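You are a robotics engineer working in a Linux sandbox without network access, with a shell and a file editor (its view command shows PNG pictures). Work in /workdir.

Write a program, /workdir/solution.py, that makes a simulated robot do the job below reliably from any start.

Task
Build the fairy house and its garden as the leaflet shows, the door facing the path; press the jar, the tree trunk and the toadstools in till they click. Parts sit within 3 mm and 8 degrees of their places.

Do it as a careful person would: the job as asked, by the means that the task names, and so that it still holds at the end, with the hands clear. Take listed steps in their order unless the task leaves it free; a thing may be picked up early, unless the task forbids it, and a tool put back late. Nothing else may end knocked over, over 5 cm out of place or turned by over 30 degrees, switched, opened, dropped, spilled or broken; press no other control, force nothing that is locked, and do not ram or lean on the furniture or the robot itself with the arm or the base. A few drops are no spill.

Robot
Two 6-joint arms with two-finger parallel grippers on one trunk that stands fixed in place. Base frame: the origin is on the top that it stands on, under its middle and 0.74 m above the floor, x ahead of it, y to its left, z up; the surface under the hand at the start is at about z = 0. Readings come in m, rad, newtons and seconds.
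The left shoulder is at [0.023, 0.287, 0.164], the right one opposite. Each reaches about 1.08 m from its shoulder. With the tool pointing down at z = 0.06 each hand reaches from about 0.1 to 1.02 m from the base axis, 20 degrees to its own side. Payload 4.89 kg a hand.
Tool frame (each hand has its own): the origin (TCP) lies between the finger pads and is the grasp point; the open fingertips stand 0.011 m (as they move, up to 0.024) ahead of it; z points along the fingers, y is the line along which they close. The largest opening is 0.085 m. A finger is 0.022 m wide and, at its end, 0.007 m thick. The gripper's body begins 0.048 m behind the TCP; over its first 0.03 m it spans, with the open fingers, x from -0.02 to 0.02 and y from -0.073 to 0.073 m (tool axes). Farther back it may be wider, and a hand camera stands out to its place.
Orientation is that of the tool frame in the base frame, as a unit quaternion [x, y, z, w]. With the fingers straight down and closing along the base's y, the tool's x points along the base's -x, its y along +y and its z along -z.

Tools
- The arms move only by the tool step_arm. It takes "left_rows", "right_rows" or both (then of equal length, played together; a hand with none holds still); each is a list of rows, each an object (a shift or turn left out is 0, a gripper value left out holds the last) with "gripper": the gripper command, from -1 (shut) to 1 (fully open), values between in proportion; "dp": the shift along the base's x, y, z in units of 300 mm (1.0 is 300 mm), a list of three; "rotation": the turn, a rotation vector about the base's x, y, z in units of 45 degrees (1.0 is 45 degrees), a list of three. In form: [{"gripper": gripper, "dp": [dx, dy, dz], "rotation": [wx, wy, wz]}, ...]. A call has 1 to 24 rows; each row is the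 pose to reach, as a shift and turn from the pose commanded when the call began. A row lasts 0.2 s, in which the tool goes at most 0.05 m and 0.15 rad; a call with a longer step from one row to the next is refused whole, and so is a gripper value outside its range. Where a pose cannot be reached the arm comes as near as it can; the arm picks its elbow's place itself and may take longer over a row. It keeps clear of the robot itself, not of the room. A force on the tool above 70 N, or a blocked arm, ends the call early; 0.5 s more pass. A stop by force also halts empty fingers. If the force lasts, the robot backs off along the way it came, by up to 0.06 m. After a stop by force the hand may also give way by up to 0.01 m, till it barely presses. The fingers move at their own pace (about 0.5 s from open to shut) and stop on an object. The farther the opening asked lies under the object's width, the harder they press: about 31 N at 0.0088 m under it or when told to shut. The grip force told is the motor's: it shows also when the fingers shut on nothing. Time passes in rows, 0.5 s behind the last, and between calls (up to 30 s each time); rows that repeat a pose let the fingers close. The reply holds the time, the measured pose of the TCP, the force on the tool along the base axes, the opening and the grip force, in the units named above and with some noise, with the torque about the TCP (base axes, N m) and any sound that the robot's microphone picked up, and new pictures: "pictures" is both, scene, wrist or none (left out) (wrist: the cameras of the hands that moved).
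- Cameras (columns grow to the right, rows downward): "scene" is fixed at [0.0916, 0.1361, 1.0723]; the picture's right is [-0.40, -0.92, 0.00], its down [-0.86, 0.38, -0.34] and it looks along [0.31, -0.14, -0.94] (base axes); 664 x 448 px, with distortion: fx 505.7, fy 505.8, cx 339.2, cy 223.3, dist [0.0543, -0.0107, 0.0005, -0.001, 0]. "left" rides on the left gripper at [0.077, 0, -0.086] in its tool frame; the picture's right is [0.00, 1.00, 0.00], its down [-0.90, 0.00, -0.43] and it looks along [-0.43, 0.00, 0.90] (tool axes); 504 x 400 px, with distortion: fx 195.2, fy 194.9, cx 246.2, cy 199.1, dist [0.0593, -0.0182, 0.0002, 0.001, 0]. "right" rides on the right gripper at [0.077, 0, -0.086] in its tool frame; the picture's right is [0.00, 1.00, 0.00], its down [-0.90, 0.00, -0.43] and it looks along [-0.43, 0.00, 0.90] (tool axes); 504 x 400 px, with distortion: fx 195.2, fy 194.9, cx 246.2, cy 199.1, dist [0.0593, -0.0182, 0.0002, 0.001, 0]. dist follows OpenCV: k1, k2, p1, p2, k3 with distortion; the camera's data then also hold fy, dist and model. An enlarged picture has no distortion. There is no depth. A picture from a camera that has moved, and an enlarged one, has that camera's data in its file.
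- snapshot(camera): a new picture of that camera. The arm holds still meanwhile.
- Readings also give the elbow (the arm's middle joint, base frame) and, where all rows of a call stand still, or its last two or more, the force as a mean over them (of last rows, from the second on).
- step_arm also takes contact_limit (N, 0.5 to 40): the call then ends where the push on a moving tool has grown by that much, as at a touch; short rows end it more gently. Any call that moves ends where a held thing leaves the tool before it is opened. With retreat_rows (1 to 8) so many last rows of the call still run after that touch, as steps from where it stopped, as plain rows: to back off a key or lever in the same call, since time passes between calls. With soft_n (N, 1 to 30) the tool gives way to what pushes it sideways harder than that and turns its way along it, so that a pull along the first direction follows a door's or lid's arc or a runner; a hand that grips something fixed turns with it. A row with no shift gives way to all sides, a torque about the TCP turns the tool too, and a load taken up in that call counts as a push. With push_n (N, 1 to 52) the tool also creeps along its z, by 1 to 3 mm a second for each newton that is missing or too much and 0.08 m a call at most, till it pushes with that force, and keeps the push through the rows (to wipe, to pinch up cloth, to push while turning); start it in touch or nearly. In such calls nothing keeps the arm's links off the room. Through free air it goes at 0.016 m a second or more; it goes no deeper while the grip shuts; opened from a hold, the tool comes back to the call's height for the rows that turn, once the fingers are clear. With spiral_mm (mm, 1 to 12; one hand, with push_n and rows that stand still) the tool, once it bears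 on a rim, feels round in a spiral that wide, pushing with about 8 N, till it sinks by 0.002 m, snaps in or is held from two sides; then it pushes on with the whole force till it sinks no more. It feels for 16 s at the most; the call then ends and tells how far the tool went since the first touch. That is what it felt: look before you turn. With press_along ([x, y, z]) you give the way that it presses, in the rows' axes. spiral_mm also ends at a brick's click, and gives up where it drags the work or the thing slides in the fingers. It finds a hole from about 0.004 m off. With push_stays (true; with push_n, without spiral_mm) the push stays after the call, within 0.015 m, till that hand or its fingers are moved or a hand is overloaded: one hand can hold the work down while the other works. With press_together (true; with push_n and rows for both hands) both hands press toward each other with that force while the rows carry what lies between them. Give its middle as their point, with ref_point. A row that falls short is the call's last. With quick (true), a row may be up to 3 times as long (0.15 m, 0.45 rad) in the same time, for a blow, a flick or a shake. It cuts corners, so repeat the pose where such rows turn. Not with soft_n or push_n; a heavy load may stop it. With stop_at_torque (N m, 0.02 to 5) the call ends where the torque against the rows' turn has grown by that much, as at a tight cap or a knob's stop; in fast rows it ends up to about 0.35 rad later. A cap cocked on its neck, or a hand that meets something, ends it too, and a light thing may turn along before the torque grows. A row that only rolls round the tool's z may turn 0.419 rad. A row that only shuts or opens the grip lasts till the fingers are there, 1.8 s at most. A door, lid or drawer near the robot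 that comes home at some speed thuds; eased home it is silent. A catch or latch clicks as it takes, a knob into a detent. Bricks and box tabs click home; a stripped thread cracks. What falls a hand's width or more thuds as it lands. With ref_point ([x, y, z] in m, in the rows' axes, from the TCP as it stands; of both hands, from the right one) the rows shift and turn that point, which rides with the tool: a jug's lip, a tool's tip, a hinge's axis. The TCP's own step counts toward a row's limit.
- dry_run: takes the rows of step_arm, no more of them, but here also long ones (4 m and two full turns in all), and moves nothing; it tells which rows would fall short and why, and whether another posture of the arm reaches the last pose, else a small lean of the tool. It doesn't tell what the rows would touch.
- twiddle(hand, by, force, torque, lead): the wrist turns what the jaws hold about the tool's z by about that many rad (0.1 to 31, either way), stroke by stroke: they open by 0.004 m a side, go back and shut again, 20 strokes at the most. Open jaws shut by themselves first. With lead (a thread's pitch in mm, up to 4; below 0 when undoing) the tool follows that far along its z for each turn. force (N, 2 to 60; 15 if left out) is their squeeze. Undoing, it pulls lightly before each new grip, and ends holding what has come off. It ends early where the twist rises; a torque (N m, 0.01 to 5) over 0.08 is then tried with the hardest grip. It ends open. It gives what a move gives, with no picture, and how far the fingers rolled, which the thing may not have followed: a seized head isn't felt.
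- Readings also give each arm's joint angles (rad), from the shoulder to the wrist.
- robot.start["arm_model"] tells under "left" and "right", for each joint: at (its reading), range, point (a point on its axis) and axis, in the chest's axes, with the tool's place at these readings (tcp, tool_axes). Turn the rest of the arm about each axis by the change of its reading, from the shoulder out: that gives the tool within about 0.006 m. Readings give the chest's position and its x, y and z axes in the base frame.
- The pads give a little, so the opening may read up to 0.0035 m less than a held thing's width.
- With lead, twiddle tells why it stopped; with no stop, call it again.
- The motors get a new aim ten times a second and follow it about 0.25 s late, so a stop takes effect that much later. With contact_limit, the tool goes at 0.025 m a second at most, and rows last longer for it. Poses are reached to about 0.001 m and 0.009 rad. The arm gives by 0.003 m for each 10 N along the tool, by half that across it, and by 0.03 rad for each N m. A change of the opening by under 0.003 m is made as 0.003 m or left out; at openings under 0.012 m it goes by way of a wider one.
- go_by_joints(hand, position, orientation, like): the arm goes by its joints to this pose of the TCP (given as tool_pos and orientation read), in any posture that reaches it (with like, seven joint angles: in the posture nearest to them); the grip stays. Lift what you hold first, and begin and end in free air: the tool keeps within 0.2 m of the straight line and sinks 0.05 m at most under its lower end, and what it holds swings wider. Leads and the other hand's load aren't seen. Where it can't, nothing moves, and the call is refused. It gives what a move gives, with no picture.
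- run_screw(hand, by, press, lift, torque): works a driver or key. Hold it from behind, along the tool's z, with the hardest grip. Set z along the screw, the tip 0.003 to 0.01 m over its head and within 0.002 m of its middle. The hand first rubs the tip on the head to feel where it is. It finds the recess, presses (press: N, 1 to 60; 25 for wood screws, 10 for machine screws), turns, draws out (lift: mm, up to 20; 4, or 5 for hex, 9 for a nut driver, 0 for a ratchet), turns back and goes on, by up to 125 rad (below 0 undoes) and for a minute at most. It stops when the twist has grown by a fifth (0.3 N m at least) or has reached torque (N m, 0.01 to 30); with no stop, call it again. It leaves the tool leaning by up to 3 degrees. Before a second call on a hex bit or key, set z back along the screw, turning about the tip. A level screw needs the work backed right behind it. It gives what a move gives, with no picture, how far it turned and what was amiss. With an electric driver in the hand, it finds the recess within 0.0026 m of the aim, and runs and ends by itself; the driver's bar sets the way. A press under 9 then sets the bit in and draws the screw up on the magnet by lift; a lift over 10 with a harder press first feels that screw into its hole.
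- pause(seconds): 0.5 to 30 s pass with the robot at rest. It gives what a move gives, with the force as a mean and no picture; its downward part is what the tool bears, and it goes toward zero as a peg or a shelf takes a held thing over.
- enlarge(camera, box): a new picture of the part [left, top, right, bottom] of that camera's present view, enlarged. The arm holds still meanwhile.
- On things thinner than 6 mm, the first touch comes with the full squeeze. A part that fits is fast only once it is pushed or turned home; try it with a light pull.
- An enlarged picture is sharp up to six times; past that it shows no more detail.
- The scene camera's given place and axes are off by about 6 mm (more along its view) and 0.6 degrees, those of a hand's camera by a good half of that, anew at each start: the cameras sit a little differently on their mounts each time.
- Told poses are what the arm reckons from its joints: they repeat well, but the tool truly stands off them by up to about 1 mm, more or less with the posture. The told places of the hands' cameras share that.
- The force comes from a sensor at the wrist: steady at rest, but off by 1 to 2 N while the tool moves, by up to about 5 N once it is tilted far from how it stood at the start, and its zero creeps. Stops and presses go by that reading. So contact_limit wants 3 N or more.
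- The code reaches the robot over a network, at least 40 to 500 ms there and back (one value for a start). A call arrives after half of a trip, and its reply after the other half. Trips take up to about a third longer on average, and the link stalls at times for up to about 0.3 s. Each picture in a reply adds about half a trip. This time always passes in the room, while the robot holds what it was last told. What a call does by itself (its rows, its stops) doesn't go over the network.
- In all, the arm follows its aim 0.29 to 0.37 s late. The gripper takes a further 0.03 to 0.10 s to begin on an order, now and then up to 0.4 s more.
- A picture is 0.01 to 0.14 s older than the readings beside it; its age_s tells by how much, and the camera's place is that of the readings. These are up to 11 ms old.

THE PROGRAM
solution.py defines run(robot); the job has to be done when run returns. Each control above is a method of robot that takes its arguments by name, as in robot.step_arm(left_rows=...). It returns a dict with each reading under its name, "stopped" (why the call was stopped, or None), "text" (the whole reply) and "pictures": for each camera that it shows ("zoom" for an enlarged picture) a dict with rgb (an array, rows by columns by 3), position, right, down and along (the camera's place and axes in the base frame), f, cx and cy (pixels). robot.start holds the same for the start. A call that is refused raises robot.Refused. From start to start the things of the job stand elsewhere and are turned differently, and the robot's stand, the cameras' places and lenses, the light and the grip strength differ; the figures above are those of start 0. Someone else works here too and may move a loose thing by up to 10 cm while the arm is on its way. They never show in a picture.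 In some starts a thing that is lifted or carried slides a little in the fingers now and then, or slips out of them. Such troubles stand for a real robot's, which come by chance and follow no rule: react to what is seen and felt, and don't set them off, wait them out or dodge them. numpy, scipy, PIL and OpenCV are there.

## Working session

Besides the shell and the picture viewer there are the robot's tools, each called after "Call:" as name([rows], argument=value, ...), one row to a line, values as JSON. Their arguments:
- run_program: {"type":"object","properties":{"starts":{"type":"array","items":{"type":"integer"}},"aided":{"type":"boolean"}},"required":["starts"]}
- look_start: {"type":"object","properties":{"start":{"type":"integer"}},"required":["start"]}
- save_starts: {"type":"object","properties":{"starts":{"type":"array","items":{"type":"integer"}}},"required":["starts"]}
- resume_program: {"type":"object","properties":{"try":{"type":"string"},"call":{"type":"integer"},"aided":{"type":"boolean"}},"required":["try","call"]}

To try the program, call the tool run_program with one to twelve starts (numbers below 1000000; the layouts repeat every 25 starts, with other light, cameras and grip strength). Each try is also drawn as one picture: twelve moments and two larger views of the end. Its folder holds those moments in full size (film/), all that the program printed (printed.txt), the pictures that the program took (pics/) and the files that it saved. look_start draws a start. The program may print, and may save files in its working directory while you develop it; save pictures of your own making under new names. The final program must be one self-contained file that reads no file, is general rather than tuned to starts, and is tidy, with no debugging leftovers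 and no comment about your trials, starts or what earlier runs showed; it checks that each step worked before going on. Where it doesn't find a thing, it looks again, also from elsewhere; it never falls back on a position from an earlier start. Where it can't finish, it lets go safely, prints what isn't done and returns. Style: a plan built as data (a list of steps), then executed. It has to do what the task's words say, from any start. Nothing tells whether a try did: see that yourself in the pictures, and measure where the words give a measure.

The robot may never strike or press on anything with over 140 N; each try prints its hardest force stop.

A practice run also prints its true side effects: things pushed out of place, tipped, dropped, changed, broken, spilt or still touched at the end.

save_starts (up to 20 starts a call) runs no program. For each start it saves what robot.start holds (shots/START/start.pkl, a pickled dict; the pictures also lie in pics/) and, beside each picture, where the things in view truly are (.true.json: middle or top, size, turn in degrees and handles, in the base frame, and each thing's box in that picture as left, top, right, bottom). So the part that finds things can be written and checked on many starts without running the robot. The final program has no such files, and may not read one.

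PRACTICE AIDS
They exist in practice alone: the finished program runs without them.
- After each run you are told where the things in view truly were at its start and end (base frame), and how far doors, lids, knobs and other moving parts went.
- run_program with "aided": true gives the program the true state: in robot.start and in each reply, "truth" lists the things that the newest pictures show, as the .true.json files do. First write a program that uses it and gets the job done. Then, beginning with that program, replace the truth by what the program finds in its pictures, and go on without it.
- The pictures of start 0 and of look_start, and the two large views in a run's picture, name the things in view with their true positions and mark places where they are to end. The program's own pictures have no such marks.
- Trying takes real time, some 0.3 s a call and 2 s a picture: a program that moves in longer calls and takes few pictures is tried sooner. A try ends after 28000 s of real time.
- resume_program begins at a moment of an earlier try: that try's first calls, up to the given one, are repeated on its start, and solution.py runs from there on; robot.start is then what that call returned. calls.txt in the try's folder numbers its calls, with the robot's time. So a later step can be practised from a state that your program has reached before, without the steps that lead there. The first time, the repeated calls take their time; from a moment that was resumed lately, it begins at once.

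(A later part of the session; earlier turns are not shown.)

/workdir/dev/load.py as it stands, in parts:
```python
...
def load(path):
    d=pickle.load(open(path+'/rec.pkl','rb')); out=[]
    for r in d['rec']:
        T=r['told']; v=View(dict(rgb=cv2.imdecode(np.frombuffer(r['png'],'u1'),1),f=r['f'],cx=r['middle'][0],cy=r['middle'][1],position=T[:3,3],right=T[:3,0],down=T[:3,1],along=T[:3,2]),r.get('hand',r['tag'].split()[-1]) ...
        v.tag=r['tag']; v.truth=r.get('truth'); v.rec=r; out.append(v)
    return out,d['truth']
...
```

View /workdir/dev/a.png

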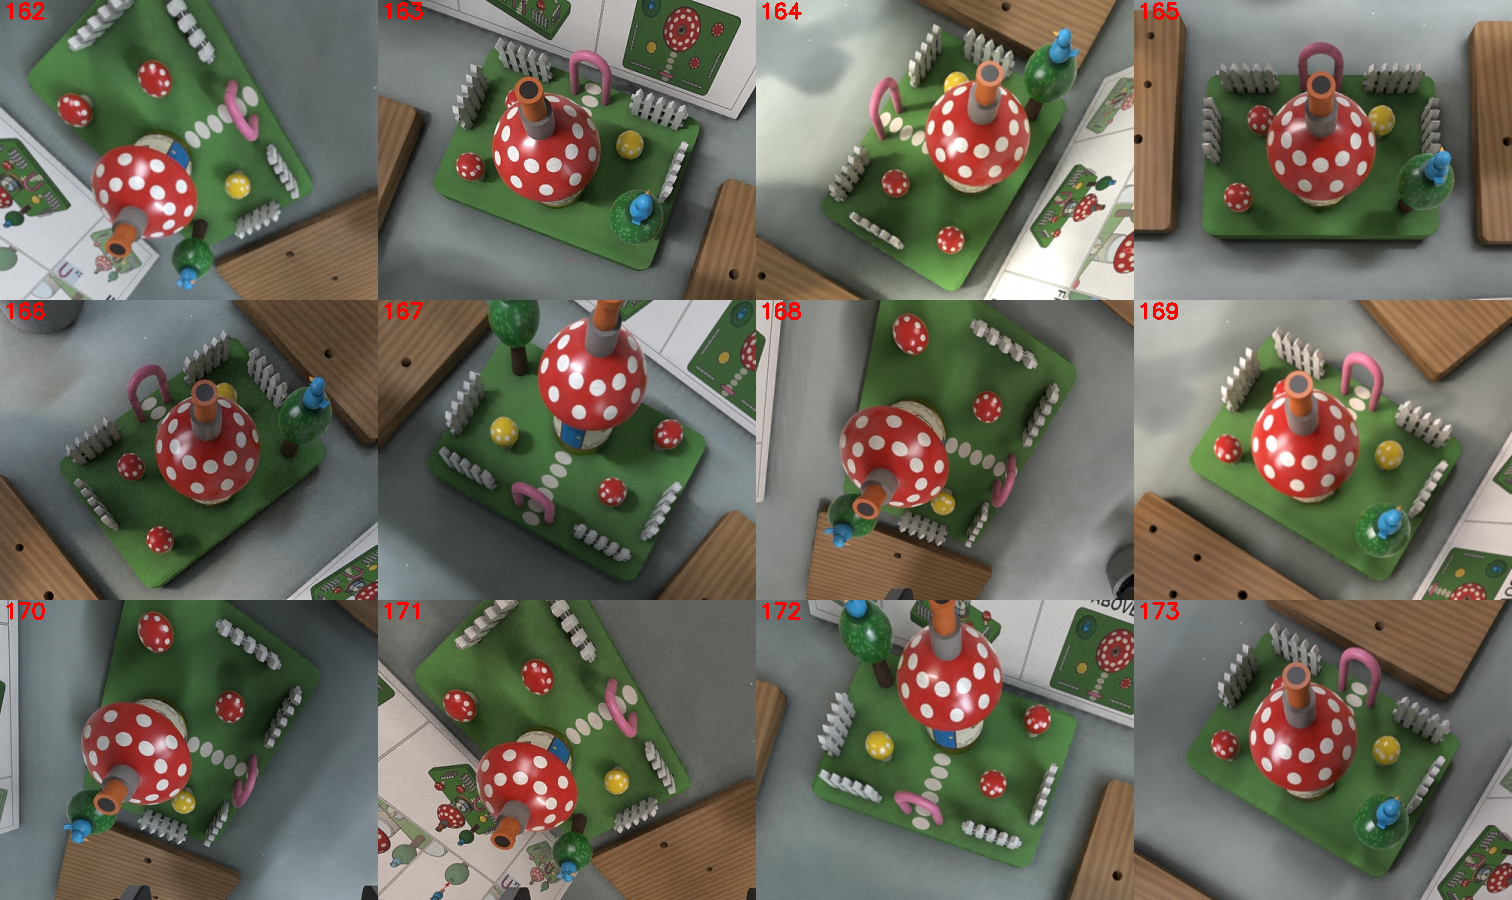

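View /workdir/runs/040_start171/film.png

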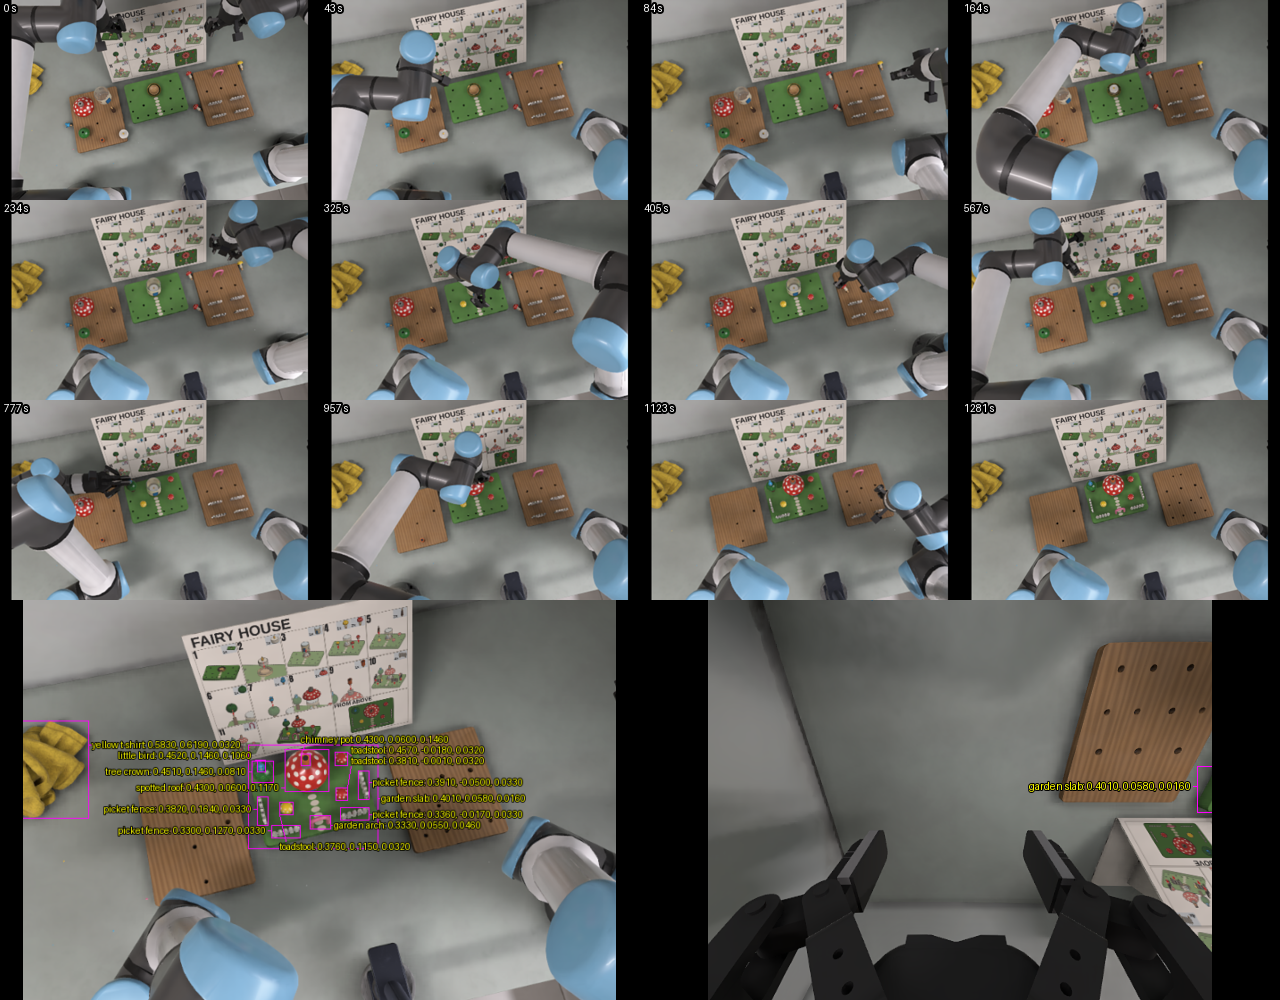

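```bash
cd /workdir/dev; cat > candlecheck.py <<'EOF'
import cv2,numpy as np,glob,json,sys
run=sys.argv[1]; ims=[]
for line in open(sys.argv[2]):
    if not line.strip() or ';candle' in line: continue
    n,x,y,a=line.split(';')[0].split(); a=np.radians(float(a)); c=np.array([float(x)-30*np.sin(a),float(y)+30*np.cos(a),70])/1000
    best=None
    for f in sorted(glob.glob(f'/workdir/runs/{run}_start{n}/pics/*_zoom.png'))[45:]:
        j=json.load(open(f[:-3]+'json')); d=c-j['position']; z=d@j['along']
        if z<=0: continue
        u,v=d@j['right']/z*j['f']+j['cx'],d@j['down']/z*j['f']+j['cy']; r=int(0.05/z*j['f'])
        if not(0.6*r<u<504-0.6*r and 0.6*r<v<400-0.6*r): continue
        im=cv2.resize(cv2.getRectSubPix(cv2.imread(f),(2*r,2*r),(u,v)),(240,240)); m=im[80:160,80:160].astype(int)
        if (m[...,2]>1.6*m[...,1]).mean()>0.1 or (m.sum(-1)<150).mean()>0.1: continue
        lean=np.degrees(np.arccos(-d[2]/np.linalg.norm(d)))
        if best is None or lean<best[0]: best=(lean,im,f)
    im=best[1]; cv2.putText(im,n+' '+best[2][-12:-9],(3,18),0,0.6,(0,0,255),2); ims.append(im)
while len(ims)%4: ims.append(ims[0]*0)
cv2.imwrite('a.png',np.vstack([np.hstack(ims[k:k+4]) for k in range(0,len(ims),4)]))
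EOF
python3 candlecheck.py 040 e040.txt; cd ..; cmp solution.py runs/040_start162/solution.py && echo same; grep -n -i -E 'truth|open\(|pickle|debug|trial|start [0-9]|TODO|print\(' solution.py; awk 'length>120' solution.py | wc -l; python3 -m pyflakes solution.py 2>&1 | head; cat src/45_colour.py; grep -n '#\|"""' src/10_shapes.py src/60_search.py | cut -c1-170
```

```text
same
581:    trial = poses(12)
582:    longest = max(max(norm(offset) / ROW_SHIFT, norm(spin) / ROW_TURN) for offset, spin in map(gap, trial, trial[1:]))
2046:                print(f"{step.name}: {trouble}; trying again")
2096:        print("The fairy house and its garden are built.")
2098:        print(f"Stopped: {trouble}. Not done:", ", ".join(part.name for part in builder.room.parts if not part.built))
0
python3.13: No module named pyflakes
# ---------------------------------------------------------------- colours

# Mean and spread of redness, blueness and brightness, as `tints` measures them.
COLOURS = {
    "table": ((-0.03, -0.03, 0.05), (0.05, 0.055, 0.33)),
    "wood": ((0.24, -0.31, -0.07), (0.055, 0.08, 0.3)),
    "lawn": ((-0.35, -0.55, -0.15), (0.07, 0.08, 0.33)),
    "white": ((0.03, -0.04, 0.48), (0.05, 0.055, 0.28)),
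    "cream": ((0.06, -0.14, 0.28), (0.05, 0.055, 0.28)),
    "clay": ((0.56, -0.46, -0.4), (0.1, 0.15, 0.45)),
    "bark": ((0.27, -0.18, -0.88), (0.07, 0.08, 0.3)),
    "dark": ((-0.2, -0.3, -1.5), (0.3, 0.3, 0.45)),
    "leaf": ((-0.48, -0.62, -0.6), (0.2, 0.15, 0.38)),
    "red": ((1.0, -0.1, -0.35), (0.25, 0.12, 0.4)),
    "yellow": ((0.18, -0.95, 0.1), (0.08, 0.28, 0.33)),
    "blue": ((-0.67, 0.25, -0.16), (0.22, 0.08, 0.35)),
    "pink": ((0.57, 0.19, 0.09), (0.1, 0.08, 0.35)),
}
COLOUR_INDEX = {name: index for index, name in enumerate(COLOURS)}
COLOUR_INDEX.update({name: COLOUR_INDEX[like] for name, like in
                     {"grey": "table", "paper": "white", "peg": "wood", "drawing": "lawn"}.items()})
MEANS, SPREADS = np.array(list(COLOURS.values()), np.float32).swapaxes(0, 1)
GROUNDS = [COLOUR_INDEX[name] for name in ("table", "wood", "lawn")]
PASSES_FOR = np.eye(len(COLOURS), dtype=np.float32)      # white takes on the tint of what is near it
PASSES_FOR[[COLOUR_INDEX["cream"], COLOUR_INDEX["table"]], COLOUR_INDEX["white"]] = 0.8, 0.3
OPPONENT = np.array([[0.33, 1.0, -0.5], [0.34, -1.0, -0.5], [0.33, 0.0, 1.0]], np.float32)


def tints(rgb):
    red, green, blue = np.moveaxis(np.log(rgb + np.float32(8)), -1, 0)
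    return np.stack([red - green, blue - green, (red + green + blue) / 3], axis=-1)


src/10_shapes.py:1:# ---------------------------------------------------------------- shapes (millimetres)
src/10_shapes.py:5:    """A convex piece of one colour.  A piece with `faces` is a print on a surface that faces that way."""
src/10_shapes.py:23:        """Points along the edges, about a pitch apart."""
src/10_shapes.py:38:    """A solid of revolution from (radius, height) pairs."""
src/10_shapes.py:44:    """The (radius, height) pairs along an ellipse, between two latitudes."""
src/10_shapes.py:68:    """A green picture on the leaflet; its corners are given along the lower edge and up the sheet."""
src/10_shapes.py:83:    """A half ring of tube that stands in the x-z plane."""
src/10_shapes.py:133:    pose: np.ndarray = None         # None while it is not known, or the thing is in a hand
src/10_shapes.py:134:    trail: tuple = ()               # the places where to look for it first if it goes missing
src/10_shapes.py:164:        """The pose with a slight lean taken out."""
src/60_search.py:1:# ---------------------------------------------------------------- searching pictures for a thing
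src/60_search.py:4:LEVELS = np.float32([0, 0.018, 0.022, 0.032])       # the tops of the table, the boards, the slab and its ring
src/60_search.py:6:# The tilts in which a thing may be found, each with the turns about its own axis that look different.
src/60_search.py:42:    """The way and the strength of the edges in an image's channels, as the two parts of the doubled angle."""
src/60_search.py:53:    """A view redrawn on a level grid round a point, as evidence of each colour and of edges."""
src/60_search.py:78:        """How well the strokes fit (about 1 at best), for each level shift that the chart has room for."""
src/60_search.py:104:    """The cell size for charting a thing, and how many cells its image may reach from its middle."""
src/60_search.py:110:    """How well the views bear out that a thing has this pose."""
src/60_search.py:122:    """The best few rough poses of a thing that rests within `span` of a place."""
src/60_search.py:148:    """The best fitted pose of a thing near a place.  Its merit counts its score, clear edges, and being a guess."""
src/60_search.py:163:    """The places where the views show a patch of the thing's colours that nothing known explains."""
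src/60_search.py:188:    """The sharpest few views of a place, from different sides."""Traceback (most recent call last):
  File "/workdir/dev/candlecheck.py", line 16, in <module>
    im=best[1]; cv2.putText(im,n+' '+best[2][-12:-9],(3,18),0,0.6,(0,0,255),2); ims.append(im)
       ~~~~^^^
TypeError: 'NoneType' object is not subscriptable
```

View /workdir/dev/a.png

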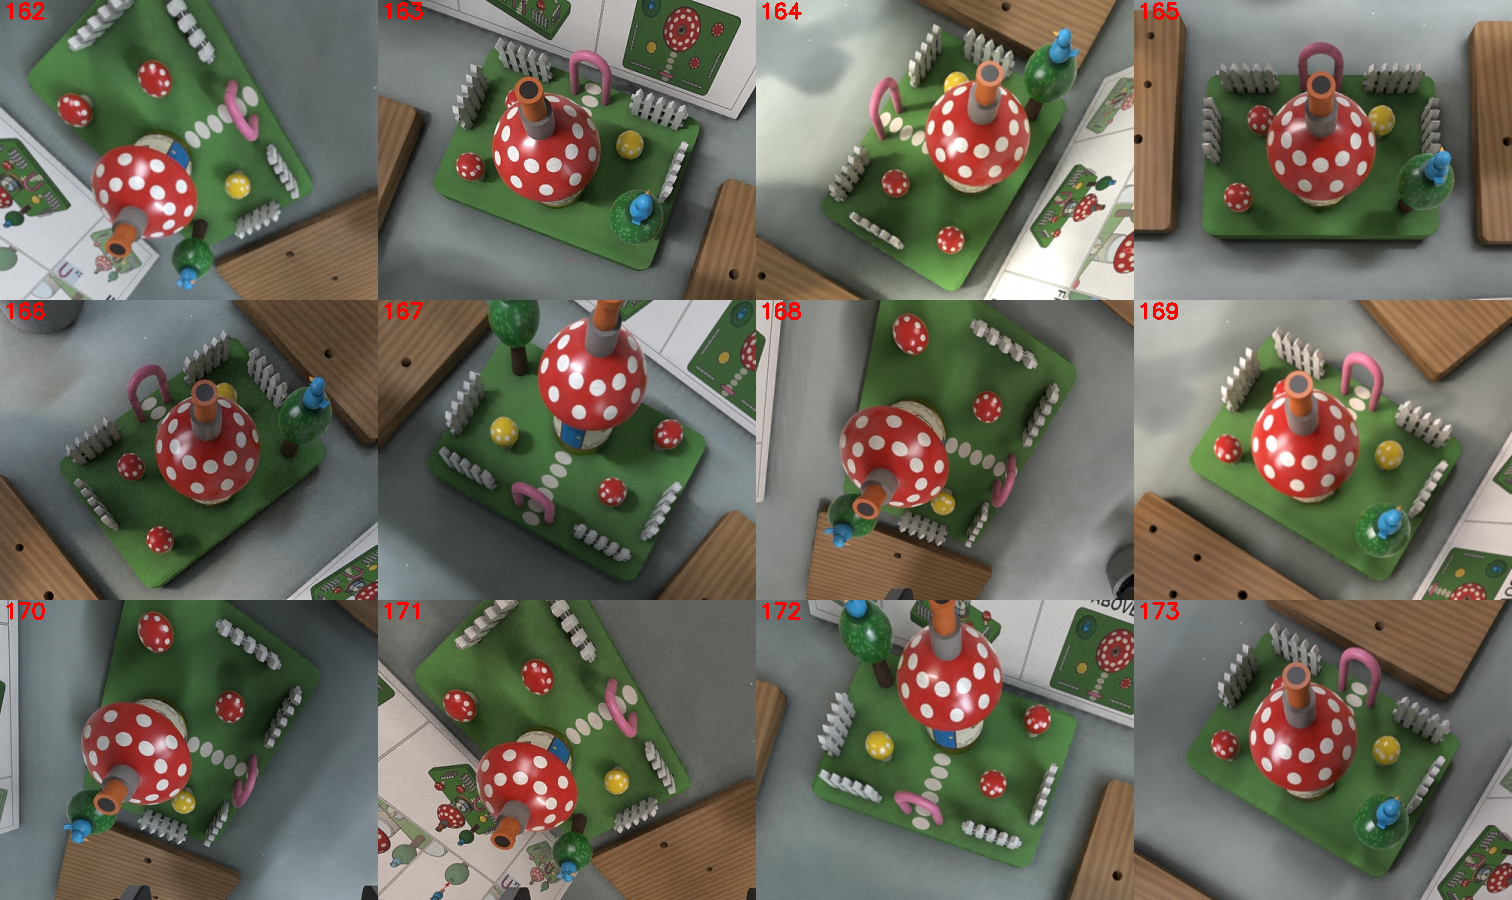

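```bash
cd /workdir/dev; cat > candlecheck.py <<'EOF'
import cv2,numpy as np,glob,json,sys
run=sys.argv[1]; ims=[]
for line in open(sys.argv[2]):
    if not line.strip() or ';candle' in line: continue
    n,x,y,a=line.split(';')[0].split(); a=np.radians(float(a)); c=np.array([float(x)-30*np.sin(a),float(y)+30*np.cos(a),47])/1000
    found=[]
    for f in sorted(glob.glob(f'/workdir/runs/{run}_start{n}/pics/*_zoom.png'))[18:]:
        j=json.load(open(f[:-3]+'json')); d=c-j['position']; z=d@j['along']
        u,v=d@j['right']/z*j['f']+j['cx'],d@j['down']/z*j['f']+j['cy']
        if z>0 and j['f']>600 and abs(u-252)<25 and abs(v-200)<25: found.append(f)
    for f in found[:2]:
        im=cv2.resize(cv2.imread(f)[:,52:452],(200,200),interpolation=cv2.INTER_AREA); cv2.putText(im,n+' '+f.split('/')[-1][:-9],(3,18),0,0.6,(0,0,255),2); ims.append(im)
while len(ims)%6: ims.append(ims[0]*0)
cv2.imwrite('a.png',np.vstack([np.hstack(ims[k:k+6]) for k in range(0,len(ims),6)]))
EOF
python3 candlecheck.py 040 e040.txt
```

```text
(no output)
```

View /workdir/dev/a.png

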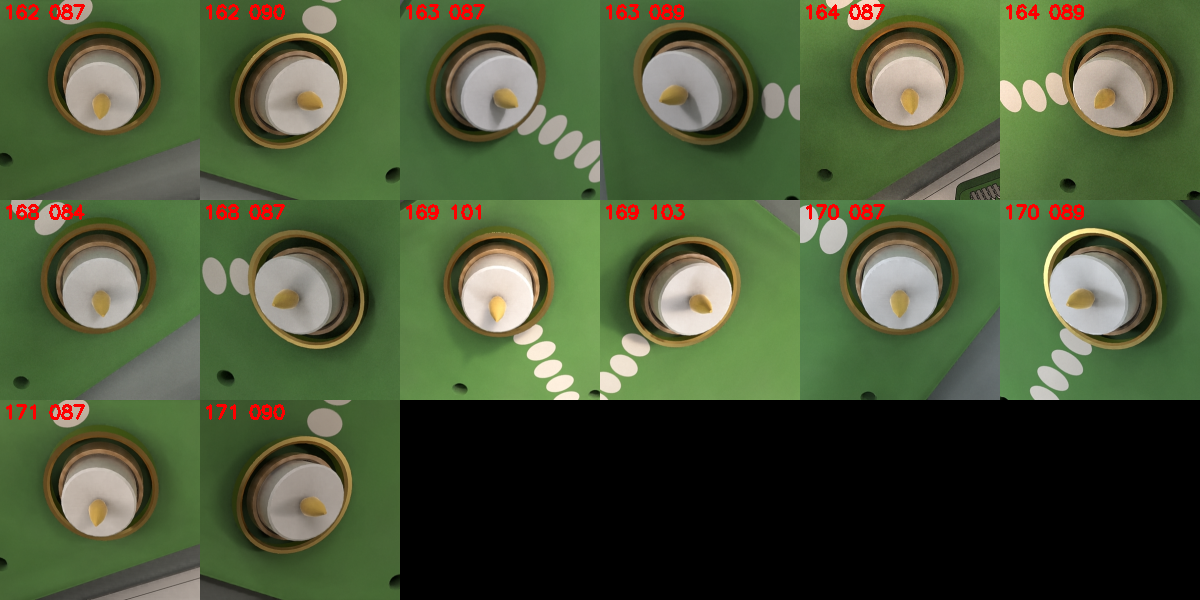

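Call:
run_program(starts=[174,175,176,352,178,179,180,181,182,183,184,185], aided=false)

```text
start 174: the program ran to its end; ended at 987 s after 581 calls; force stops 0; side effects: none; picture: runs/041_start174/film.png
truly, at the start (base frame, m): garden slab middle [0.345, -0.05, 0.016], turned -90.0 degrees; small electric candle middle [0.251, 0.163, 0.037], turned 175.0 degrees; spotted roof middle [0.341, 0.286, 0.043], turned 94.0 degrees; chimney pot middle [0.436, 0.3, 0.015], turned -94.0 degrees; tree crown middle [0.229, 0.289, 0.037], turned 94.0 degrees; little bird middle [0.263, 0.239, 0.024], turned -86.0 degrees; picket fence middle [0.225, -0.268, 0.029], turned -90.0 degrees; picket fence middle [0.225, -0.362, 0.029], turned -90.0 degrees; picket fence middle [0.28, -0.268, 0.029], turned -90.0 degrees; picket fence middle [0.28, -0.362, 0.029], turned -90.0 degrees; garden arch middle [0.4, -0.315, 0.042], turned -90.0 degrees; cottage jar middle [0.385, 0.148, 0.047], turned 89.0 degrees; tree trunk middle [0.302, 0.166, 0.043], turned 94.0 degrees; toadstool middle [0.289, -0.196, 0.01], turned -13.0 degrees; toadstool middle [0.415, -0.192, 0.01], turned 60.0 degrees; toadstool middle [0.494, -0.337, 0.01], turned -133.0 degrees
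truly, at the end (base frame, m): garden slab middle [0.345, -0.05, 0.016], turned -90.0 degrees; small electric candle middle [0.375, -0.05, 0.047], turned 158.0 degrees; spotted roof middle [0.376, -0.05, 0.117], turned 61.0 degrees; chimney pot middle [0.376, -0.05, 0.146], turned -141.0 degrees; tree crown middle [0.4, 0.036, 0.081], turned 68.0 degrees; little bird middle [0.402, 0.036, 0.106], turned -90.0 degrees; picket fence middle [0.277, -0.122, 0.033], turned -90.0 degrees; picket fence middle [0.331, -0.157, 0.033], turned 180.0 degrees; picket fence middle [0.277, 0.022, 0.033], turned -90.0 degrees; picket fence middle [0.331, 0.057, 0.033], turned 0.0 degrees; garden arch middle [0.277, -0.05, 0.046], turned -90.0 degrees; cottage jar middle [0.375, -0.05, 0.061], turned -89.0 degrees; tree trunk middle [0.399, 0.036, 0.047], turned 92.0 degrees; toadstool middle [0.398, -0.128, 0.032], turned -57.0 degrees; toadstool middle [0.323, -0.108, 0.032], turned 15.0 degrees; toadstool middle [0.323, 0.008, 0.032], turned -45.0 degrees
The fairy house and its garden are built.

start 175: the program ran to its end; ended at 1079 s after 538 calls; force stops 0; side effects: none; picture: runs/041_start175/film.png
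truly, at the start (base frame, m): garden slab middle [0.428, 0.013, 0.016], turned -91.0 degrees; small electric candle middle [0.326, 0.21, 0.037], turned -3.0 degrees; spotted roof middle [0.413, 0.331, 0.043], turned 96.0 degrees; chimney pot middle [0.263, 0.373, 0.022], turned 119.0 degrees; tree crown middle [0.301, 0.331, 0.037], turned 96.0 degrees; little bird middle [0.337, 0.281, 0.024], turned -84.0 degrees; picket fence middle [0.262, -0.221, 0.029], turned -91.0 degrees; picket fence middle [0.26, -0.315, 0.029], turned -91.0 degrees; picket fence middle [0.317, -0.222, 0.029], turned -91.0 degrees; picket fence middle [0.315, -0.316, 0.029], turned -91.0 degrees; garden arch middle [0.436, -0.272, 0.042], turned -91.0 degrees; cottage jar middle [0.444, 0.233, 0.047], turned 136.0 degrees; tree trunk middle [0.378, 0.21, 0.043], turned 96.0 degrees; toadstool middle [0.307, -0.151, 0.01], turned 124.0 degrees; toadstool middle [0.505, -0.231, 0.01], turned -46.0 degrees; toadstool middle [0.375, -0.333, 0.028], turned 89.0 degrees
truly, at the end (base frame, m): garden slab middle [0.428, 0.013, 0.016], turned -91.0 degrees; small electric candle middle [0.458, 0.013, 0.047], turned -20.0 degrees; spotted roof middle [0.458, 0.013, 0.117], turned 51.0 degrees; chimney pot middle [0.458, 0.013, 0.146], turned 81.0 degrees; tree crown middle [0.483, 0.099, 0.081], turned 56.0 degrees; little bird middle [0.484, 0.099, 0.106], turned -90.0 degrees; picket fence middle [0.359, -0.058, 0.033], turned -91.0 degrees; picket fence middle [0.413, -0.093, 0.033], turned -1.0 degrees; picket fence middle [0.361, 0.086, 0.033], turned -91.0 degrees; picket fence middle [0.416, 0.12, 0.033], turned -1.0 degrees; garden arch middle [0.361, 0.014, 0.046], turned -91.0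 degrees; cottage jar middle [0.458, 0.013, 0.061], turned -91.0 degrees; tree trunk middle [0.483, 0.099, 0.047], turned 92.0 degrees; toadstool middle [0.48, -0.065, 0.032], turned -174.0 degrees; toadstool middle [0.406, -0.044, 0.032], turned -86.0 degrees; toadstool middle [0.407, 0.071, 0.032], turned 148.0 degrees
The fairy house and its garden are built.

start 176: the program ran to its end; ended at 910 s after 557 calls; force stops 0; side effects: none; picture: runs/041_start176/film.png
truly, at the start (base frame, m): garden slab middle [0.297, 0.136, 0.016], turned -5.0 degrees; small electric candle middle [0.193, 0.345, 0.037], turned 86.0 degrees; spotted roof middle [0.338, 0.441, 0.043], turned 86.0 degrees; chimney pot middle [0.177, 0.401, 0.022], turned 86.0 degrees; tree crown middle [0.227, 0.461, 0.037], turned 86.0 degrees; little bird middle [0.254, 0.405, 0.024], turned -94.0 degrees; picket fence middle [0.175, -0.068, 0.029], turned -90.0 degrees; picket fence middle [0.175, -0.162, 0.029], turned -90.0 degrees; picket fence middle [0.23, -0.068, 0.029], turned -90.0 degrees; picket fence middle [0.23, -0.162, 0.029], turned -90.0 degrees; garden arch middle [0.35, -0.115, 0.042], turned -90.0 degrees; cottage jar middle [0.344, 0.348, 0.057], turned -59.0 degrees; tree trunk middle [0.282, 0.328, 0.043], turned 86.0 degrees; toadstool middle [0.459, -0.111, 0.01], turned 15.0 degrees; toadstool middle [0.29, -0.115, 0.028], turned 90.0 degrees; toadstool middle [0.267, -0.281, 0.01], turned -44.0 degrees
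truly, at the end (base frame, m): garden slab middle [0.297, 0.136, 0.016], turned -5.0 degrees; small electric candle middle [0.299, 0.166, 0.047], turned 67.0 degrees; spotted roof middle [0.3, 0.166, 0.117], turned 30.0 degrees; chimney pot middle [0.3, 0.166, 0.146], turned 95.0 degrees; tree crown middle [0.216, 0.197, 0.081], turned 41.0 degrees; little bird middle [0.216, 0.198, 0.106], turned -5.0 degrees; picket fence middle [0.363, 0.062, 0.033], turned 175.0 degrees; picket fence middle [0.189, 0.131, 0.033], turned -95.0 degrees; picket fence middle [0.402, 0.113, 0.033], turned -95.0 degrees; picket fence middle [0.22, 0.075, 0.033], turned -4.0 degrees; garden arch middle [0.291, 0.068, 0.046], turned -4.0 degrees; cottage jar middle [0.299, 0.166, 0.061], turned -6.0 degrees; tree trunk middle [0.215, 0.197, 0.047], turned 51.0 degrees; toadstool middle [0.379, 0.183, 0.032], turned -78.0 degrees; toadstool middle [0.353, 0.11, 0.032], turned 112.0 degrees; toadstool middle [0.237, 0.119, 0.032], turned -57.0 degrees
candle: the fingers closed to 0 mm on the candle, which is not as planned; trying again
The fairy house and its garden are built.

start 352: the program ran to its end; ended at 1099 s after 640 calls; force stops 0; side effects: none; picture: runs/041_start352/film.png
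truly, at the start (base frame, m): garden slab middle [0.345, 0.0, 0.016], turned -90.0 degrees; small electric candle middle [0.266, 0.201, 0.037], turned 90.0 degrees; spotted roof middle [0.377, 0.312, 0.043], turned 90.0 degrees; chimney pot middle [0.22, 0.26, 0.022], turned 90.0 degrees; tree crown middle [0.265, 0.323, 0.037], turned 90.0 degrees; little bird middle [0.184, 0.451, 0.008], turned -130.0 degrees; picket fence middle [0.225, -0.218, 0.029], turned -90.0 degrees; picket fence middle [0.225, -0.312, 0.029], turned -90.0 degrees; picket fence middle [0.28, -0.218, 0.029], turned -90.0 degrees; picket fence middle [0.28, -0.312, 0.029], turned -90.0 degrees; garden arch middle [0.4, -0.265, 0.042], turned -90.0 degrees; cottage jar middle [0.458, 0.117, 0.039], turned -76.0 degrees; tree trunk middle [0.33, 0.195, 0.043], turned 90.0 degrees; toadstool middle [0.34, -0.203, 0.028], turned 90.0 degrees; toadstool middle [0.4, -0.144, 0.01], turned 132.0 degrees; toadstool middle [0.323, -0.405, 0.01], turned -144.0 degrees
truly, at the end (base frame, m): garden slab middle [0.345, 0.0, 0.016], turned -90.0 degrees; small electric candle middle [0.375, 0.001, 0.047], turned 73.0 degrees; spotted roof middle [0.375, 0.0, 0.117], turned 45.0 degrees; chimney pot middle [0.375, 0.0, 0.146], turned 74.0 degrees; tree crown middle [0.399, 0.086, 0.081], turned 64.0 degrees; little bird middle [0.4, 0.086, 0.106], turned -87.0 degrees; picket fence middle [0.331, -0.107, 0.033], turned 0.0 degrees; picket fence middle [0.277, -0.072, 0.033], turned -90.0 degrees; picket fence middle [0.277, 0.072, 0.033], turned -90.0 degrees; picket fence middle [0.331, 0.107, 0.033], turned 0.0 degrees; garden arch middle [0.277, 0.0, 0.046], turned -91.0 degrees; cottage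 jar middle [0.375, 0.0, 0.061], turned -90.0 degrees; tree trunk middle [0.399, 0.086, 0.047], turned 75.0 degrees; toadstool middle [0.323, -0.058, 0.032], turned 119.0 degrees; toadstool middle [0.398, -0.078, 0.032], turned 177.0 degrees; toadstool middle [0.323, 0.058, 0.032], turned -137.0 degrees
bird: the fingers closed to 10 mm on the bird, which is not as planned; trying again
The fairy house and its garden are built.

start 178: the program ran to its end; ended at 1149 s after 654 calls; force stops 0; side effects: none; picture: runs/041_start178/film.png
truly, at the start (base frame, m): garden slab middle [0.395, 0.1, 0.016], turned -90.0 degrees; small electric candle middle [0.333, 0.294, 0.037], turned -156.0 degrees; spotted roof middle [0.424, 0.42, 0.043], turned 93.0 degrees; chimney pot middle [0.271, 0.36, 0.022], turned 93.0 degrees; tree crown middle [0.312, 0.425, 0.037], turned 93.0 degrees; little bird middle [0.346, 0.374, 0.024], turned -87.0 degrees; picket fence middle [0.27, -0.118, 0.029], turned -93.0 degrees; picket fence middle [0.264, -0.212, 0.029], turned -93.0 degrees; picket fence middle [0.325, -0.122, 0.029], turned -93.0 degrees; picket fence middle [0.319, -0.215, 0.029], turned -93.0 degrees; garden arch middle [0.442, -0.175, 0.042], turned -93.0 degrees; cottage jar middle [0.517, 0.275, 0.028], turned -40.0 degrees; tree trunk middle [0.384, 0.301, 0.043], turned 93.0 degrees; toadstool middle [0.316, -0.054, 0.017], turned 136.0 degrees; toadstool middle [0.506, -0.128, 0.01], turned 33.0 degrees; toadstool middle [0.509, -0.212, 0.01], turned -83.0 degrees
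truly, at the end (base frame, m): garden slab middle [0.395, 0.1, 0.016], turned -90.0 degrees; small electric candle middle [0.425, 0.1, 0.047], turned 172.0 degrees; spotted roof middle [0.425, 0.101, 0.117], turned 44.0 degrees; chimney pot middle [0.425, 0.101, 0.146], turned 60.0 degrees; tree crown middle [0.449, 0.186, 0.081], turned 48.0 degrees; little bird middle [0.45, 0.186, 0.106], turned -90.0 degrees; picket fence middle [0.381, -0.007, 0.033], turned 180.0 degrees; picket fence middle [0.327, 0.028, 0.033], turned -90.0 degrees; picket fence middle [0.327, 0.172, 0.033], turned -90.0 degrees; picket fence middle [0.381, 0.207, 0.033], turned 0.0 degrees; garden arch middle [0.327, 0.1, 0.046], turned -90.0 degrees; cottage jar middle [0.425, 0.1, 0.061], turned -89.0 degrees; toadstool middle [0.448, 0.022, 0.032], turned -150.0 degrees; toadstool middle [0.373, 0.042, 0.032], turned -66.0 degrees; toadstool middle [0.373, 0.158, 0.032], turned 23.0 degrees; yellow t-shirt middle [0.583, 0.669, 0.032], its own corners (two of the hem, then the upper outer ends) [[0.504, 0.665, 0.001], [0.576, 0.673, 0.001], [0.632, 0.571, 0.001], [0.528, 0.746, 0.001]], the middle of its top edge [0.667, 0.646, 0.005], 21% lying open
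jar: stopped in row 3 (left hand): the held thing left the tool; the commanded pose is now the measured one; trying again
jar: stopped in row 5 (left hand): the held thing left the tool; the commanded pose is now the measured one; trying again
The fairy house and its garden are built.

start 179: the program ran to its end; ended at 1012 s after 541 calls; force stops 0; side effects: none; picture: runs/041_start179/film.png
truly, at the start (base frame, m): garden slab middle [0.356, 0.038, 0.016], turned -95.0 degrees; small electric candle middle [0.281, 0.274, 0.037], turned -52.0 degrees; spotted roof middle [0.381, 0.38, 0.043], turned 94.0 degrees; chimney pot middle [0.228, 0.318, 0.022], turned 94.0 degrees; tree crown middle [0.269, 0.384, 0.037], turned 94.0 degrees; little bird middle [0.303, 0.333, 0.024], turned -86.0 degrees; picket fence middle [0.225, -0.168, 0.029], turned -90.0 degrees; picket fence middle [0.225, -0.262, 0.029], turned -90.0 degrees; picket fence middle [0.28, -0.168, 0.029], turned -90.0 degrees; picket fence middle [0.28, -0.262, 0.029], turned -90.0 degrees; garden arch middle [0.4, -0.215, 0.042], turned -90.0 degrees; cottage jar middle [0.441, 0.24, 0.047], turned -16.0 degrees; tree trunk middle [0.342, 0.26, 0.043], turned 94.0 degrees; toadstool middle [0.385, -0.349, 0.01], turned 107.0 degrees; toadstool middle [0.34, -0.215, 0.028], turned 90.0 degrees; toadstool middle [0.209, -0.352, 0.01], turned -95.0 degrees
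truly, at the end (base frame, m): garden slab middle [0.356, 0.038, 0.016], turned -95.0 degrees; small electric candle middle [0.385, 0.035, 0.047], turned -90.0 degrees; spotted roof middle [0.386, 0.035, 0.117], turned 46.0 degrees; chimney pot middle [0.386, 0.035, 0.146], turned 12.0 degrees; tree crown middle [0.417, 0.119, 0.081], turned 62.0 degrees; little bird middle [0.419, 0.119, 0.106], turned -95.0 degrees; picket fence middle [0.333, -0.068, 0.033], turned 175.0 degrees; picket fence middle [0.282, -0.029, 0.033], turned -94.0 degrees; picket fence middle [0.294, 0.115, 0.033], turned -95.0 degrees; picket fence middle [0.351, 0.145, 0.033], turned -5.0 degrees; garden arch middle [0.288, 0.043, 0.046], turned -95.0 degrees; cottage jar middle [0.386, 0.035, 0.061], turned -94.0 degrees; tree trunk middle [0.417, 0.119, 0.047], turned 79.0 degrees; toadstool middle [0.402, -0.044, 0.032], turned -149.0 degrees; toadstool middle [0.329, -0.019, 0.032], turned 115.0 degrees; toadstool middle [0.339, 0.097, 0.032], turned 40.0 degrees
The fairy house and its garden are built.

start 180: the program ran to its end; ended at 888 s after 485 calls; force stops 0; side effects: none; picture: runs/041_start180/film.png
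truly, at the start (base frame, m): garden slab middle [0.427, 0.097, 0.016], turned -92.0 degrees; small electric candle middle [0.315, 0.269, 0.037], turned -151.0 degrees; spotted roof middle [0.431, 0.408, 0.043], turned 94.0 degrees; chimney pot middle [0.278, 0.344, 0.022], turned 94.0 degrees; tree crown middle [0.318, 0.411, 0.037], turned 94.0 degrees; little bird middle [0.353, 0.36, 0.024], turned -86.0 degrees; picket fence middle [0.274, -0.129, 0.029], turned -84.0 degrees; picket fence middle [0.284, -0.222, 0.029], turned -84.0 degrees; picket fence middle [0.329, -0.123, 0.029], turned -84.0 degrees; picket fence middle [0.339, -0.216, 0.029], turned -84.0 degrees; garden arch middle [0.453, -0.156, 0.042], turned -84.0 degrees; cottage jar middle [0.451, 0.317, 0.057], turned -51.0 degrees; tree trunk middle [0.393, 0.288, 0.043], turned 94.0 degrees; toadstool middle [0.386, -0.101, 0.028], turned 96.0 degrees; toadstool middle [0.393, -0.163, 0.028], turned 96.0 degrees; toadstool middle [0.4, -0.224, 0.028], turned 96.0 degrees
truly, at the end (base frame, m): garden slab middle [0.427, 0.097, 0.016], turned -92.0 degrees; small electric candle middle [0.457, 0.097, 0.047], turned -165.0 degrees; spotted roof middle [0.457, 0.096, 0.117], turned 47.0 degrees; chimney pot middle [0.457, 0.096, 0.146], turned 59.0 degrees; tree crown middle [0.484, 0.181, 0.081], turned 50.0 degrees; little bird middle [0.485, 0.181, 0.106], turned -91.0 degrees; picket fence middle [0.41, -0.009, 0.033], turned 178.0 degrees; picket fence middle [0.357, 0.027, 0.033], turned -92.0 degrees; picket fence middle [0.361, 0.171, 0.033], turned -92.0 degrees; picket fence middle [0.416, 0.205, 0.033], turned -2.0 degrees; garden arch middle [0.359, 0.099, 0.046], turned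 -92.0 degrees; cottage jar middle [0.457, 0.096, 0.061], turned -91.0 degrees; tree trunk middle [0.484, 0.181, 0.047], turned 79.0 degrees; toadstool middle [0.478, 0.017, 0.032], turned 113.0 degrees; toadstool middle [0.404, 0.04, 0.032], turned 115.0 degrees; toadstool middle [0.407, 0.156, 0.032], turned 141.0 degrees
The fairy house and its garden are built.

start 181: the program ran to its end; ended at 1213 s after 588 calls; force stops 0; side effects: none; picture: runs/041_start181/film.png
truly, at the start (base frame, m): garden slab middle [0.393, 0.175, 0.016], turned -91.0 degrees; small electric candle middle [0.322, 0.42, 0.037], turned 158.0 degrees; spotted roof middle [0.419, 0.476, 0.043], turned 90.0 degrees; chimney pot middle [0.262, 0.424, 0.022], turned 90.0 degrees; tree crown middle [0.307, 0.487, 0.037], turned 90.0 degrees; little bird middle [0.498, 0.448, 0.017], turned 25.0 degrees; picket fence middle [0.275, -0.068, 0.029], turned -90.0 degrees; picket fence middle [0.275, -0.162, 0.029], turned -90.0 degrees; picket fence middle [0.33, -0.068, 0.029], turned -90.0 degrees; picket fence middle [0.33, -0.162, 0.029], turned -90.0 degrees; garden arch middle [0.45, -0.115, 0.042], turned -90.0 degrees; cottage jar middle [0.452, 0.377, 0.047], turned 33.0 degrees; tree trunk middle [0.372, 0.359, 0.043], turned 90.0 degrees; toadstool middle [0.385, 0.029, 0.021], turned 90.0 degrees; toadstool middle [0.3, -0.251, 0.01], turned -147.0 degrees; toadstool middle [0.512, -0.109, 0.01], turned 45.0 degrees
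truly, at the end (base frame, m): garden slab middle [0.393, 0.175, 0.016], turned -91.0 degrees; small electric candle middle [0.423, 0.174, 0.047], turned 107.0 degrees; spotted roof middle [0.424, 0.174, 0.117], turned 45.0 degrees; chimney pot middle [0.424, 0.175, 0.146], turned 48.0 degrees; tree crown middle [0.45, 0.26, 0.081], turned 57.0 degrees; little bird middle [0.451, 0.259, 0.106], turned -91.0 degrees; picket fence middle [0.377, 0.068, 0.033], turned 179.0 degrees; picket fence middle [0.324, 0.104, 0.033], turned -91.0 degrees; picket fence middle [0.327, 0.249, 0.033], turned -91.0 degrees; picket fence middle [0.382, 0.282, 0.033], turned -1.0 degrees; garden arch middle [0.325, 0.177, 0.046], turned -91.0 degrees; cottage jar middle [0.423, 0.174, 0.061], turned -91.0 degrees; tree trunk middle [0.45, 0.259, 0.047], turned 71.0 degrees; toadstool middle [0.444, 0.096, 0.032], turned 26.0 degrees; toadstool middle [0.37, 0.117, 0.032], turned -109.0 degrees; toadstool middle [0.373, 0.233, 0.032], turned 177.0 degrees
The fairy house and its garden are built.

start 182: the program ran to its end; ended at 1966 s after 813 calls; force stops 0; side effects: none; picture: runs/041_start182/film.png
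truly, at the start (base frame, m): garden slab middle [0.417, 0.137, 0.016], turned 95.0 degrees; small electric candle middle [0.25, 0.332, 0.037], turned -44.0 degrees; spotted roof middle [0.413, 0.445, 0.043], turned 92.0 degrees; chimney pot middle [0.33, 0.528, 0.015], turned -25.0 degrees; tree crown middle [0.301, 0.452, 0.037], turned 92.0 degrees; little bird middle [0.334, 0.4, 0.024], turned -88.0 degrees; picket fence middle [0.275, -0.068, 0.029], turned -90.0 degrees; picket fence middle [0.275, -0.162, 0.029], turned -90.0 degrees; picket fence middle [0.33, -0.068, 0.029], turned -90.0 degrees; picket fence middle [0.33, -0.162, 0.029], turned -90.0 degrees; garden arch middle [0.45, -0.115, 0.042], turned -90.0 degrees; cottage jar middle [0.446, 0.34, 0.047], turned 27.0 degrees; tree trunk middle [0.37, 0.326, 0.043], turned 92.0 degrees; toadstool middle [0.5, -0.178, 0.016], turned -12.0 degrees; toadstool middle [0.531, -0.087, 0.01], turned -77.0 degrees; toadstool middle [0.427, -0.267, 0.01], turned 31.0 degrees
truly, at the end (base frame, m): garden slab middle [0.417, 0.137, 0.016], turned 95.0 degrees; spotted roof middle [0.387, 0.135, 0.117], turned 49.0 degrees; picket fence middle [0.275, -0.162, 0.029], turned -90.0 degrees; picket fence middle [0.36, -0.103, 0.021], turned -87.0 degrees; garden arch middle [0.45, -0.115, 0.042], turned -90.0 degrees; cottage jar middle [0.387, 0.134, 0.061], turned 95.0 degrees; house board middle [0.353, 0.396, 0.009], turned -88.0 degrees; yellow t-shirt middle [0.583, 0.719, 0.032], its own corners (two of the hem, then the upper outer ends) [[0.504, 0.715, 0.001], [0.576, 0.723, 0.001], [0.632, 0.621, 0.001], [0.528, 0.796, 0.001]], the middle of its top edge [0.667, 0.696, 0.005], 21% lying open
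front red toadstool: the fingers closed to 36 mm on the front red toadstool, which is not as planned; trying again
left front fence: stopped in row 4 (right hand): the held thing left the tool; the commanded pose is now the measured one; trying again
Stopped: the left front fence could not be put in its place. Not done: left front fence, right front fence, right side fence, arch

start 183: the program ran to its end; ended at 1238 s after 671 calls; force stops 0; side effects: none; picture: runs/041_start183/film.png
truly, at the start (base frame, m): garden slab middle [0.395, 0.15, 0.016], turned -90.0 degrees; small electric candle middle [0.331, 0.403, 0.037], turned 10.0 degrees; spotted roof middle [0.434, 0.477, 0.043], turned 82.0 degrees; chimney pot middle [0.34, 0.324, 0.008], turned 172.0 degrees; tree crown middle [0.325, 0.503, 0.037], turned 82.0 degrees; little bird middle [0.348, 0.446, 0.024], turned -98.0 degrees; picket fence middle [0.275, -0.068, 0.029], turned -90.0 degrees; picket fence middle [0.275, -0.162, 0.029], turned -90.0 degrees; picket fence middle [0.33, -0.068, 0.029], turned -90.0 degrees; picket fence middle [0.33, -0.162, 0.029], turned -90.0 degrees; garden arch middle [0.45, -0.115, 0.042], turned -90.0 degrees; cottage jar middle [0.457, 0.335, 0.047], turned 131.0 degrees; tree trunk middle [0.371, 0.367, 0.043], turned 82.0 degrees; toadstool middle [0.361, 0.015, 0.022], turned 67.0 degrees; toadstool middle [0.495, -0.046, 0.01], turned -68.0 degrees; toadstool middle [0.399, -0.233, 0.01], turned -122.0 degrees
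truly, at the end (base frame, m): garden slab middle [0.395, 0.15, 0.016], turned -90.0 degrees; small electric candle middle [0.425, 0.15, 0.047], turned -39.0 degrees; spotted roof middle [0.424, 0.151, 0.117], turned 32.0 degrees; chimney pot middle [0.424, 0.151, 0.146], turned -121.0 degrees; tree crown middle [0.449, 0.236, 0.081], turned 20.0 degrees; little bird middle [0.45, 0.236, 0.106], turned -90.0 degrees; picket fence middle [0.327, 0.078, 0.033], turned -90.0 degrees; picket fence middle [0.381, 0.043, 0.033], turned -1.0 degrees; picket fence middle [0.381, 0.257, 0.033], turned 0.0 degrees; picket fence middle [0.327, 0.222, 0.033], turned -90.0 degrees; garden arch middle [0.327, 0.15, 0.046], turned -90.0 degrees; cottage jar middle [0.424, 0.15, 0.061], turned -89.0 degrees; tree trunk middle [0.449, 0.236, 0.047], turned 65.0 degrees; toadstool middle [0.448, 0.072, 0.032], turned 58.0 degrees; toadstool middle [0.373, 0.092, 0.032], turned -74.0 degrees; toadstool middle [0.373, 0.208, 0.032], turned -96.0 degrees
The fairy house and its garden are built.

start 184: the program ran to its end; ended at 939 s after 564 calls; force stops 0; side effects: none; picture: runs/041_start184/film.png
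truly, at the start (base frame, m): garden slab middle [0.365, -0.058, 0.016], turned -85.0 degrees; small electric candle middle [0.243, 0.191, 0.037], turned 87.0 degrees; spotted roof middle [0.377, 0.262, 0.043], turned 90.0 degrees; chimney pot middle [0.23, 0.089, 0.008], turned -18.0 degrees; tree crown middle [0.265, 0.273, 0.037], turned 90.0 degrees; little bird middle [0.256, 0.325, 0.017], turned 139.0 degrees; picket fence middle [0.225, -0.268, 0.029], turned -90.0 degrees; picket fence middle [0.225, -0.362, 0.029], turned -90.0 degrees; picket fence middle [0.28, -0.268, 0.029], turned -90.0 degrees; picket fence middle [0.28, -0.362, 0.029], turned -90.0 degrees; garden arch middle [0.4, -0.315, 0.042], turned -90.0 degrees; cottage jar middle [0.485, 0.17, 0.029], turned -2.0 degrees; tree trunk middle [0.33, 0.145, 0.043], turned 90.0 degrees; toadstool middle [0.54, -0.332, 0.01], turned 49.0 degrees; toadstool middle [0.34, -0.315, 0.028], turned 90.0 degrees; toadstool middle [0.452, -0.347, 0.01], turned -72.0 degrees
truly, at the end (base frame, m): garden slab middle [0.365, -0.058, 0.016], turned -85.0 degrees; spotted roof middle [0.394, -0.056, 0.117], turned 51.0 degrees; chimney pot middle [0.394, -0.055, 0.146], turned -74.0 degrees; tree crown middle [0.412, 0.032, 0.081], turned 66.0 degrees; little bird middle [0.413, 0.032, 0.106], turned -84.0 degrees; picket fence middle [0.359, -0.166, 0.033], turned -175.0 degrees; picket fence middle [0.303, -0.136, 0.033], turned -86.0 degrees; picket fence middle [0.343, 0.047, 0.033], turned 4.0 degrees; picket fence middle [0.292, 0.008, 0.033], turned -85.0 degrees; garden arch middle [0.297, -0.064, 0.046], turned -85.0 degrees; cottage jar middle [0.395, -0.056, 0.061], turned -85.0 degrees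; tree trunk middle [0.412, 0.032, 0.047], turned 82.0 degrees; toadstool middle [0.424, -0.132, 0.032], turned -174.0 degrees; toadstool middle [0.348, -0.118, 0.032], turned 118.0 degrees; toadstool middle [0.339, -0.002, 0.032], turned -132.0 degrees; yellow t-shirt middle [0.533, 0.52, 0.032], its own corners (two of the hem, then the upper outer ends) [[0.454, 0.515, 0.001], [0.526, 0.523, 0.001], [0.582, 0.421, 0.001], [0.478, 0.597, 0.001]], the middle of its top edge [0.617, 0.496, 0.005], 21% lying open
The fairy house and its garden are built.

start 185: the program ran to its end; ended at 1085 s after 625 calls; force stops 0; side effects: none; picture: runs/041_start185/film.png
truly, at the start (base frame, m): garden slab middle [0.345, -0.05, 0.016], turned -90.0 degrees; small electric candle middle [0.21, 0.148, 0.037], turned 58.0 degrees; spotted roof middle [0.377, 0.262, 0.043], turned 90.0 degrees; chimney pot middle [0.285, 0.327, 0.015], turned 162.0 degrees; tree crown middle [0.265, 0.273, 0.037], turned 90.0 degrees; little bird middle [0.295, 0.103, 0.017], turned 113.0 degrees; picket fence middle [0.225, -0.268, 0.029], turned -90.0 degrees; picket fence middle [0.225, -0.362, 0.029], turned -90.0 degrees; picket fence middle [0.28, -0.268, 0.029], turned -90.0 degrees; picket fence middle [0.28, -0.362, 0.029], turned -90.0 degrees; garden arch middle [0.4, -0.315, 0.042], turned -90.0 degrees; cottage jar middle [0.402, 0.117, 0.047], turned -40.0 degrees; tree trunk middle [0.33, 0.145, 0.043], turned 90.0 degrees; toadstool middle [0.289, -0.435, 0.01], turned 35.0 degrees; toadstool middle [0.327, -0.199, 0.016], turned 85.0 degrees; toadstool middle [0.485, -0.372, 0.01], turned -27.0 degrees
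truly, at the end (base frame, m): garden slab middle [0.345, -0.05, 0.016], turned -90.0 degrees; spotted roof middle [0.375, -0.05, 0.117], turned 38.0 degrees; chimney pot middle [0.374, -0.051, 0.146], turned 96.0 degrees; tree crown middle [0.399, 0.035, 0.081], turned 65.0 degrees; little bird middle [0.401, 0.035, 0.106], turned -91.0 degrees; picket fence middle [0.277, -0.122, 0.033], turned -90.0 degrees; picket fence middle [0.331, -0.157, 0.033], turned 180.0 degrees; picket fence middle [0.332, 0.057, 0.033], turned 0.0 degrees; picket fence middle [0.278, 0.022, 0.033], turned -90.0 degrees; garden arch middle [0.277, -0.05, 0.046], turned -90.0 degrees; cottage jar middle [0.375, -0.05, 0.061], turned -89.0 degrees; tree trunk middle [0.4, 0.035, 0.047], turned 74.0 degrees; toadstool middle [0.398, -0.129, 0.032], turned -9.0 degrees; toadstool middle [0.323, -0.108, 0.032], turned -179.0 degrees; toadstool middle [0.323, 0.008, 0.032], turned 78.0 degrees; yellow t-shirt middle [0.533, 0.52, 0.032], its own corners (two of the hem, then the upper outer ends) [[0.454, 0.515, 0.001], [0.526, 0.523, 0.001], [0.582, 0.421, 0.001], [0.478, 0.597, 0.001]], the middle of its top edge [0.617, 0.496, 0.005], 21% lying open
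The fairy house and its garden are built.
```

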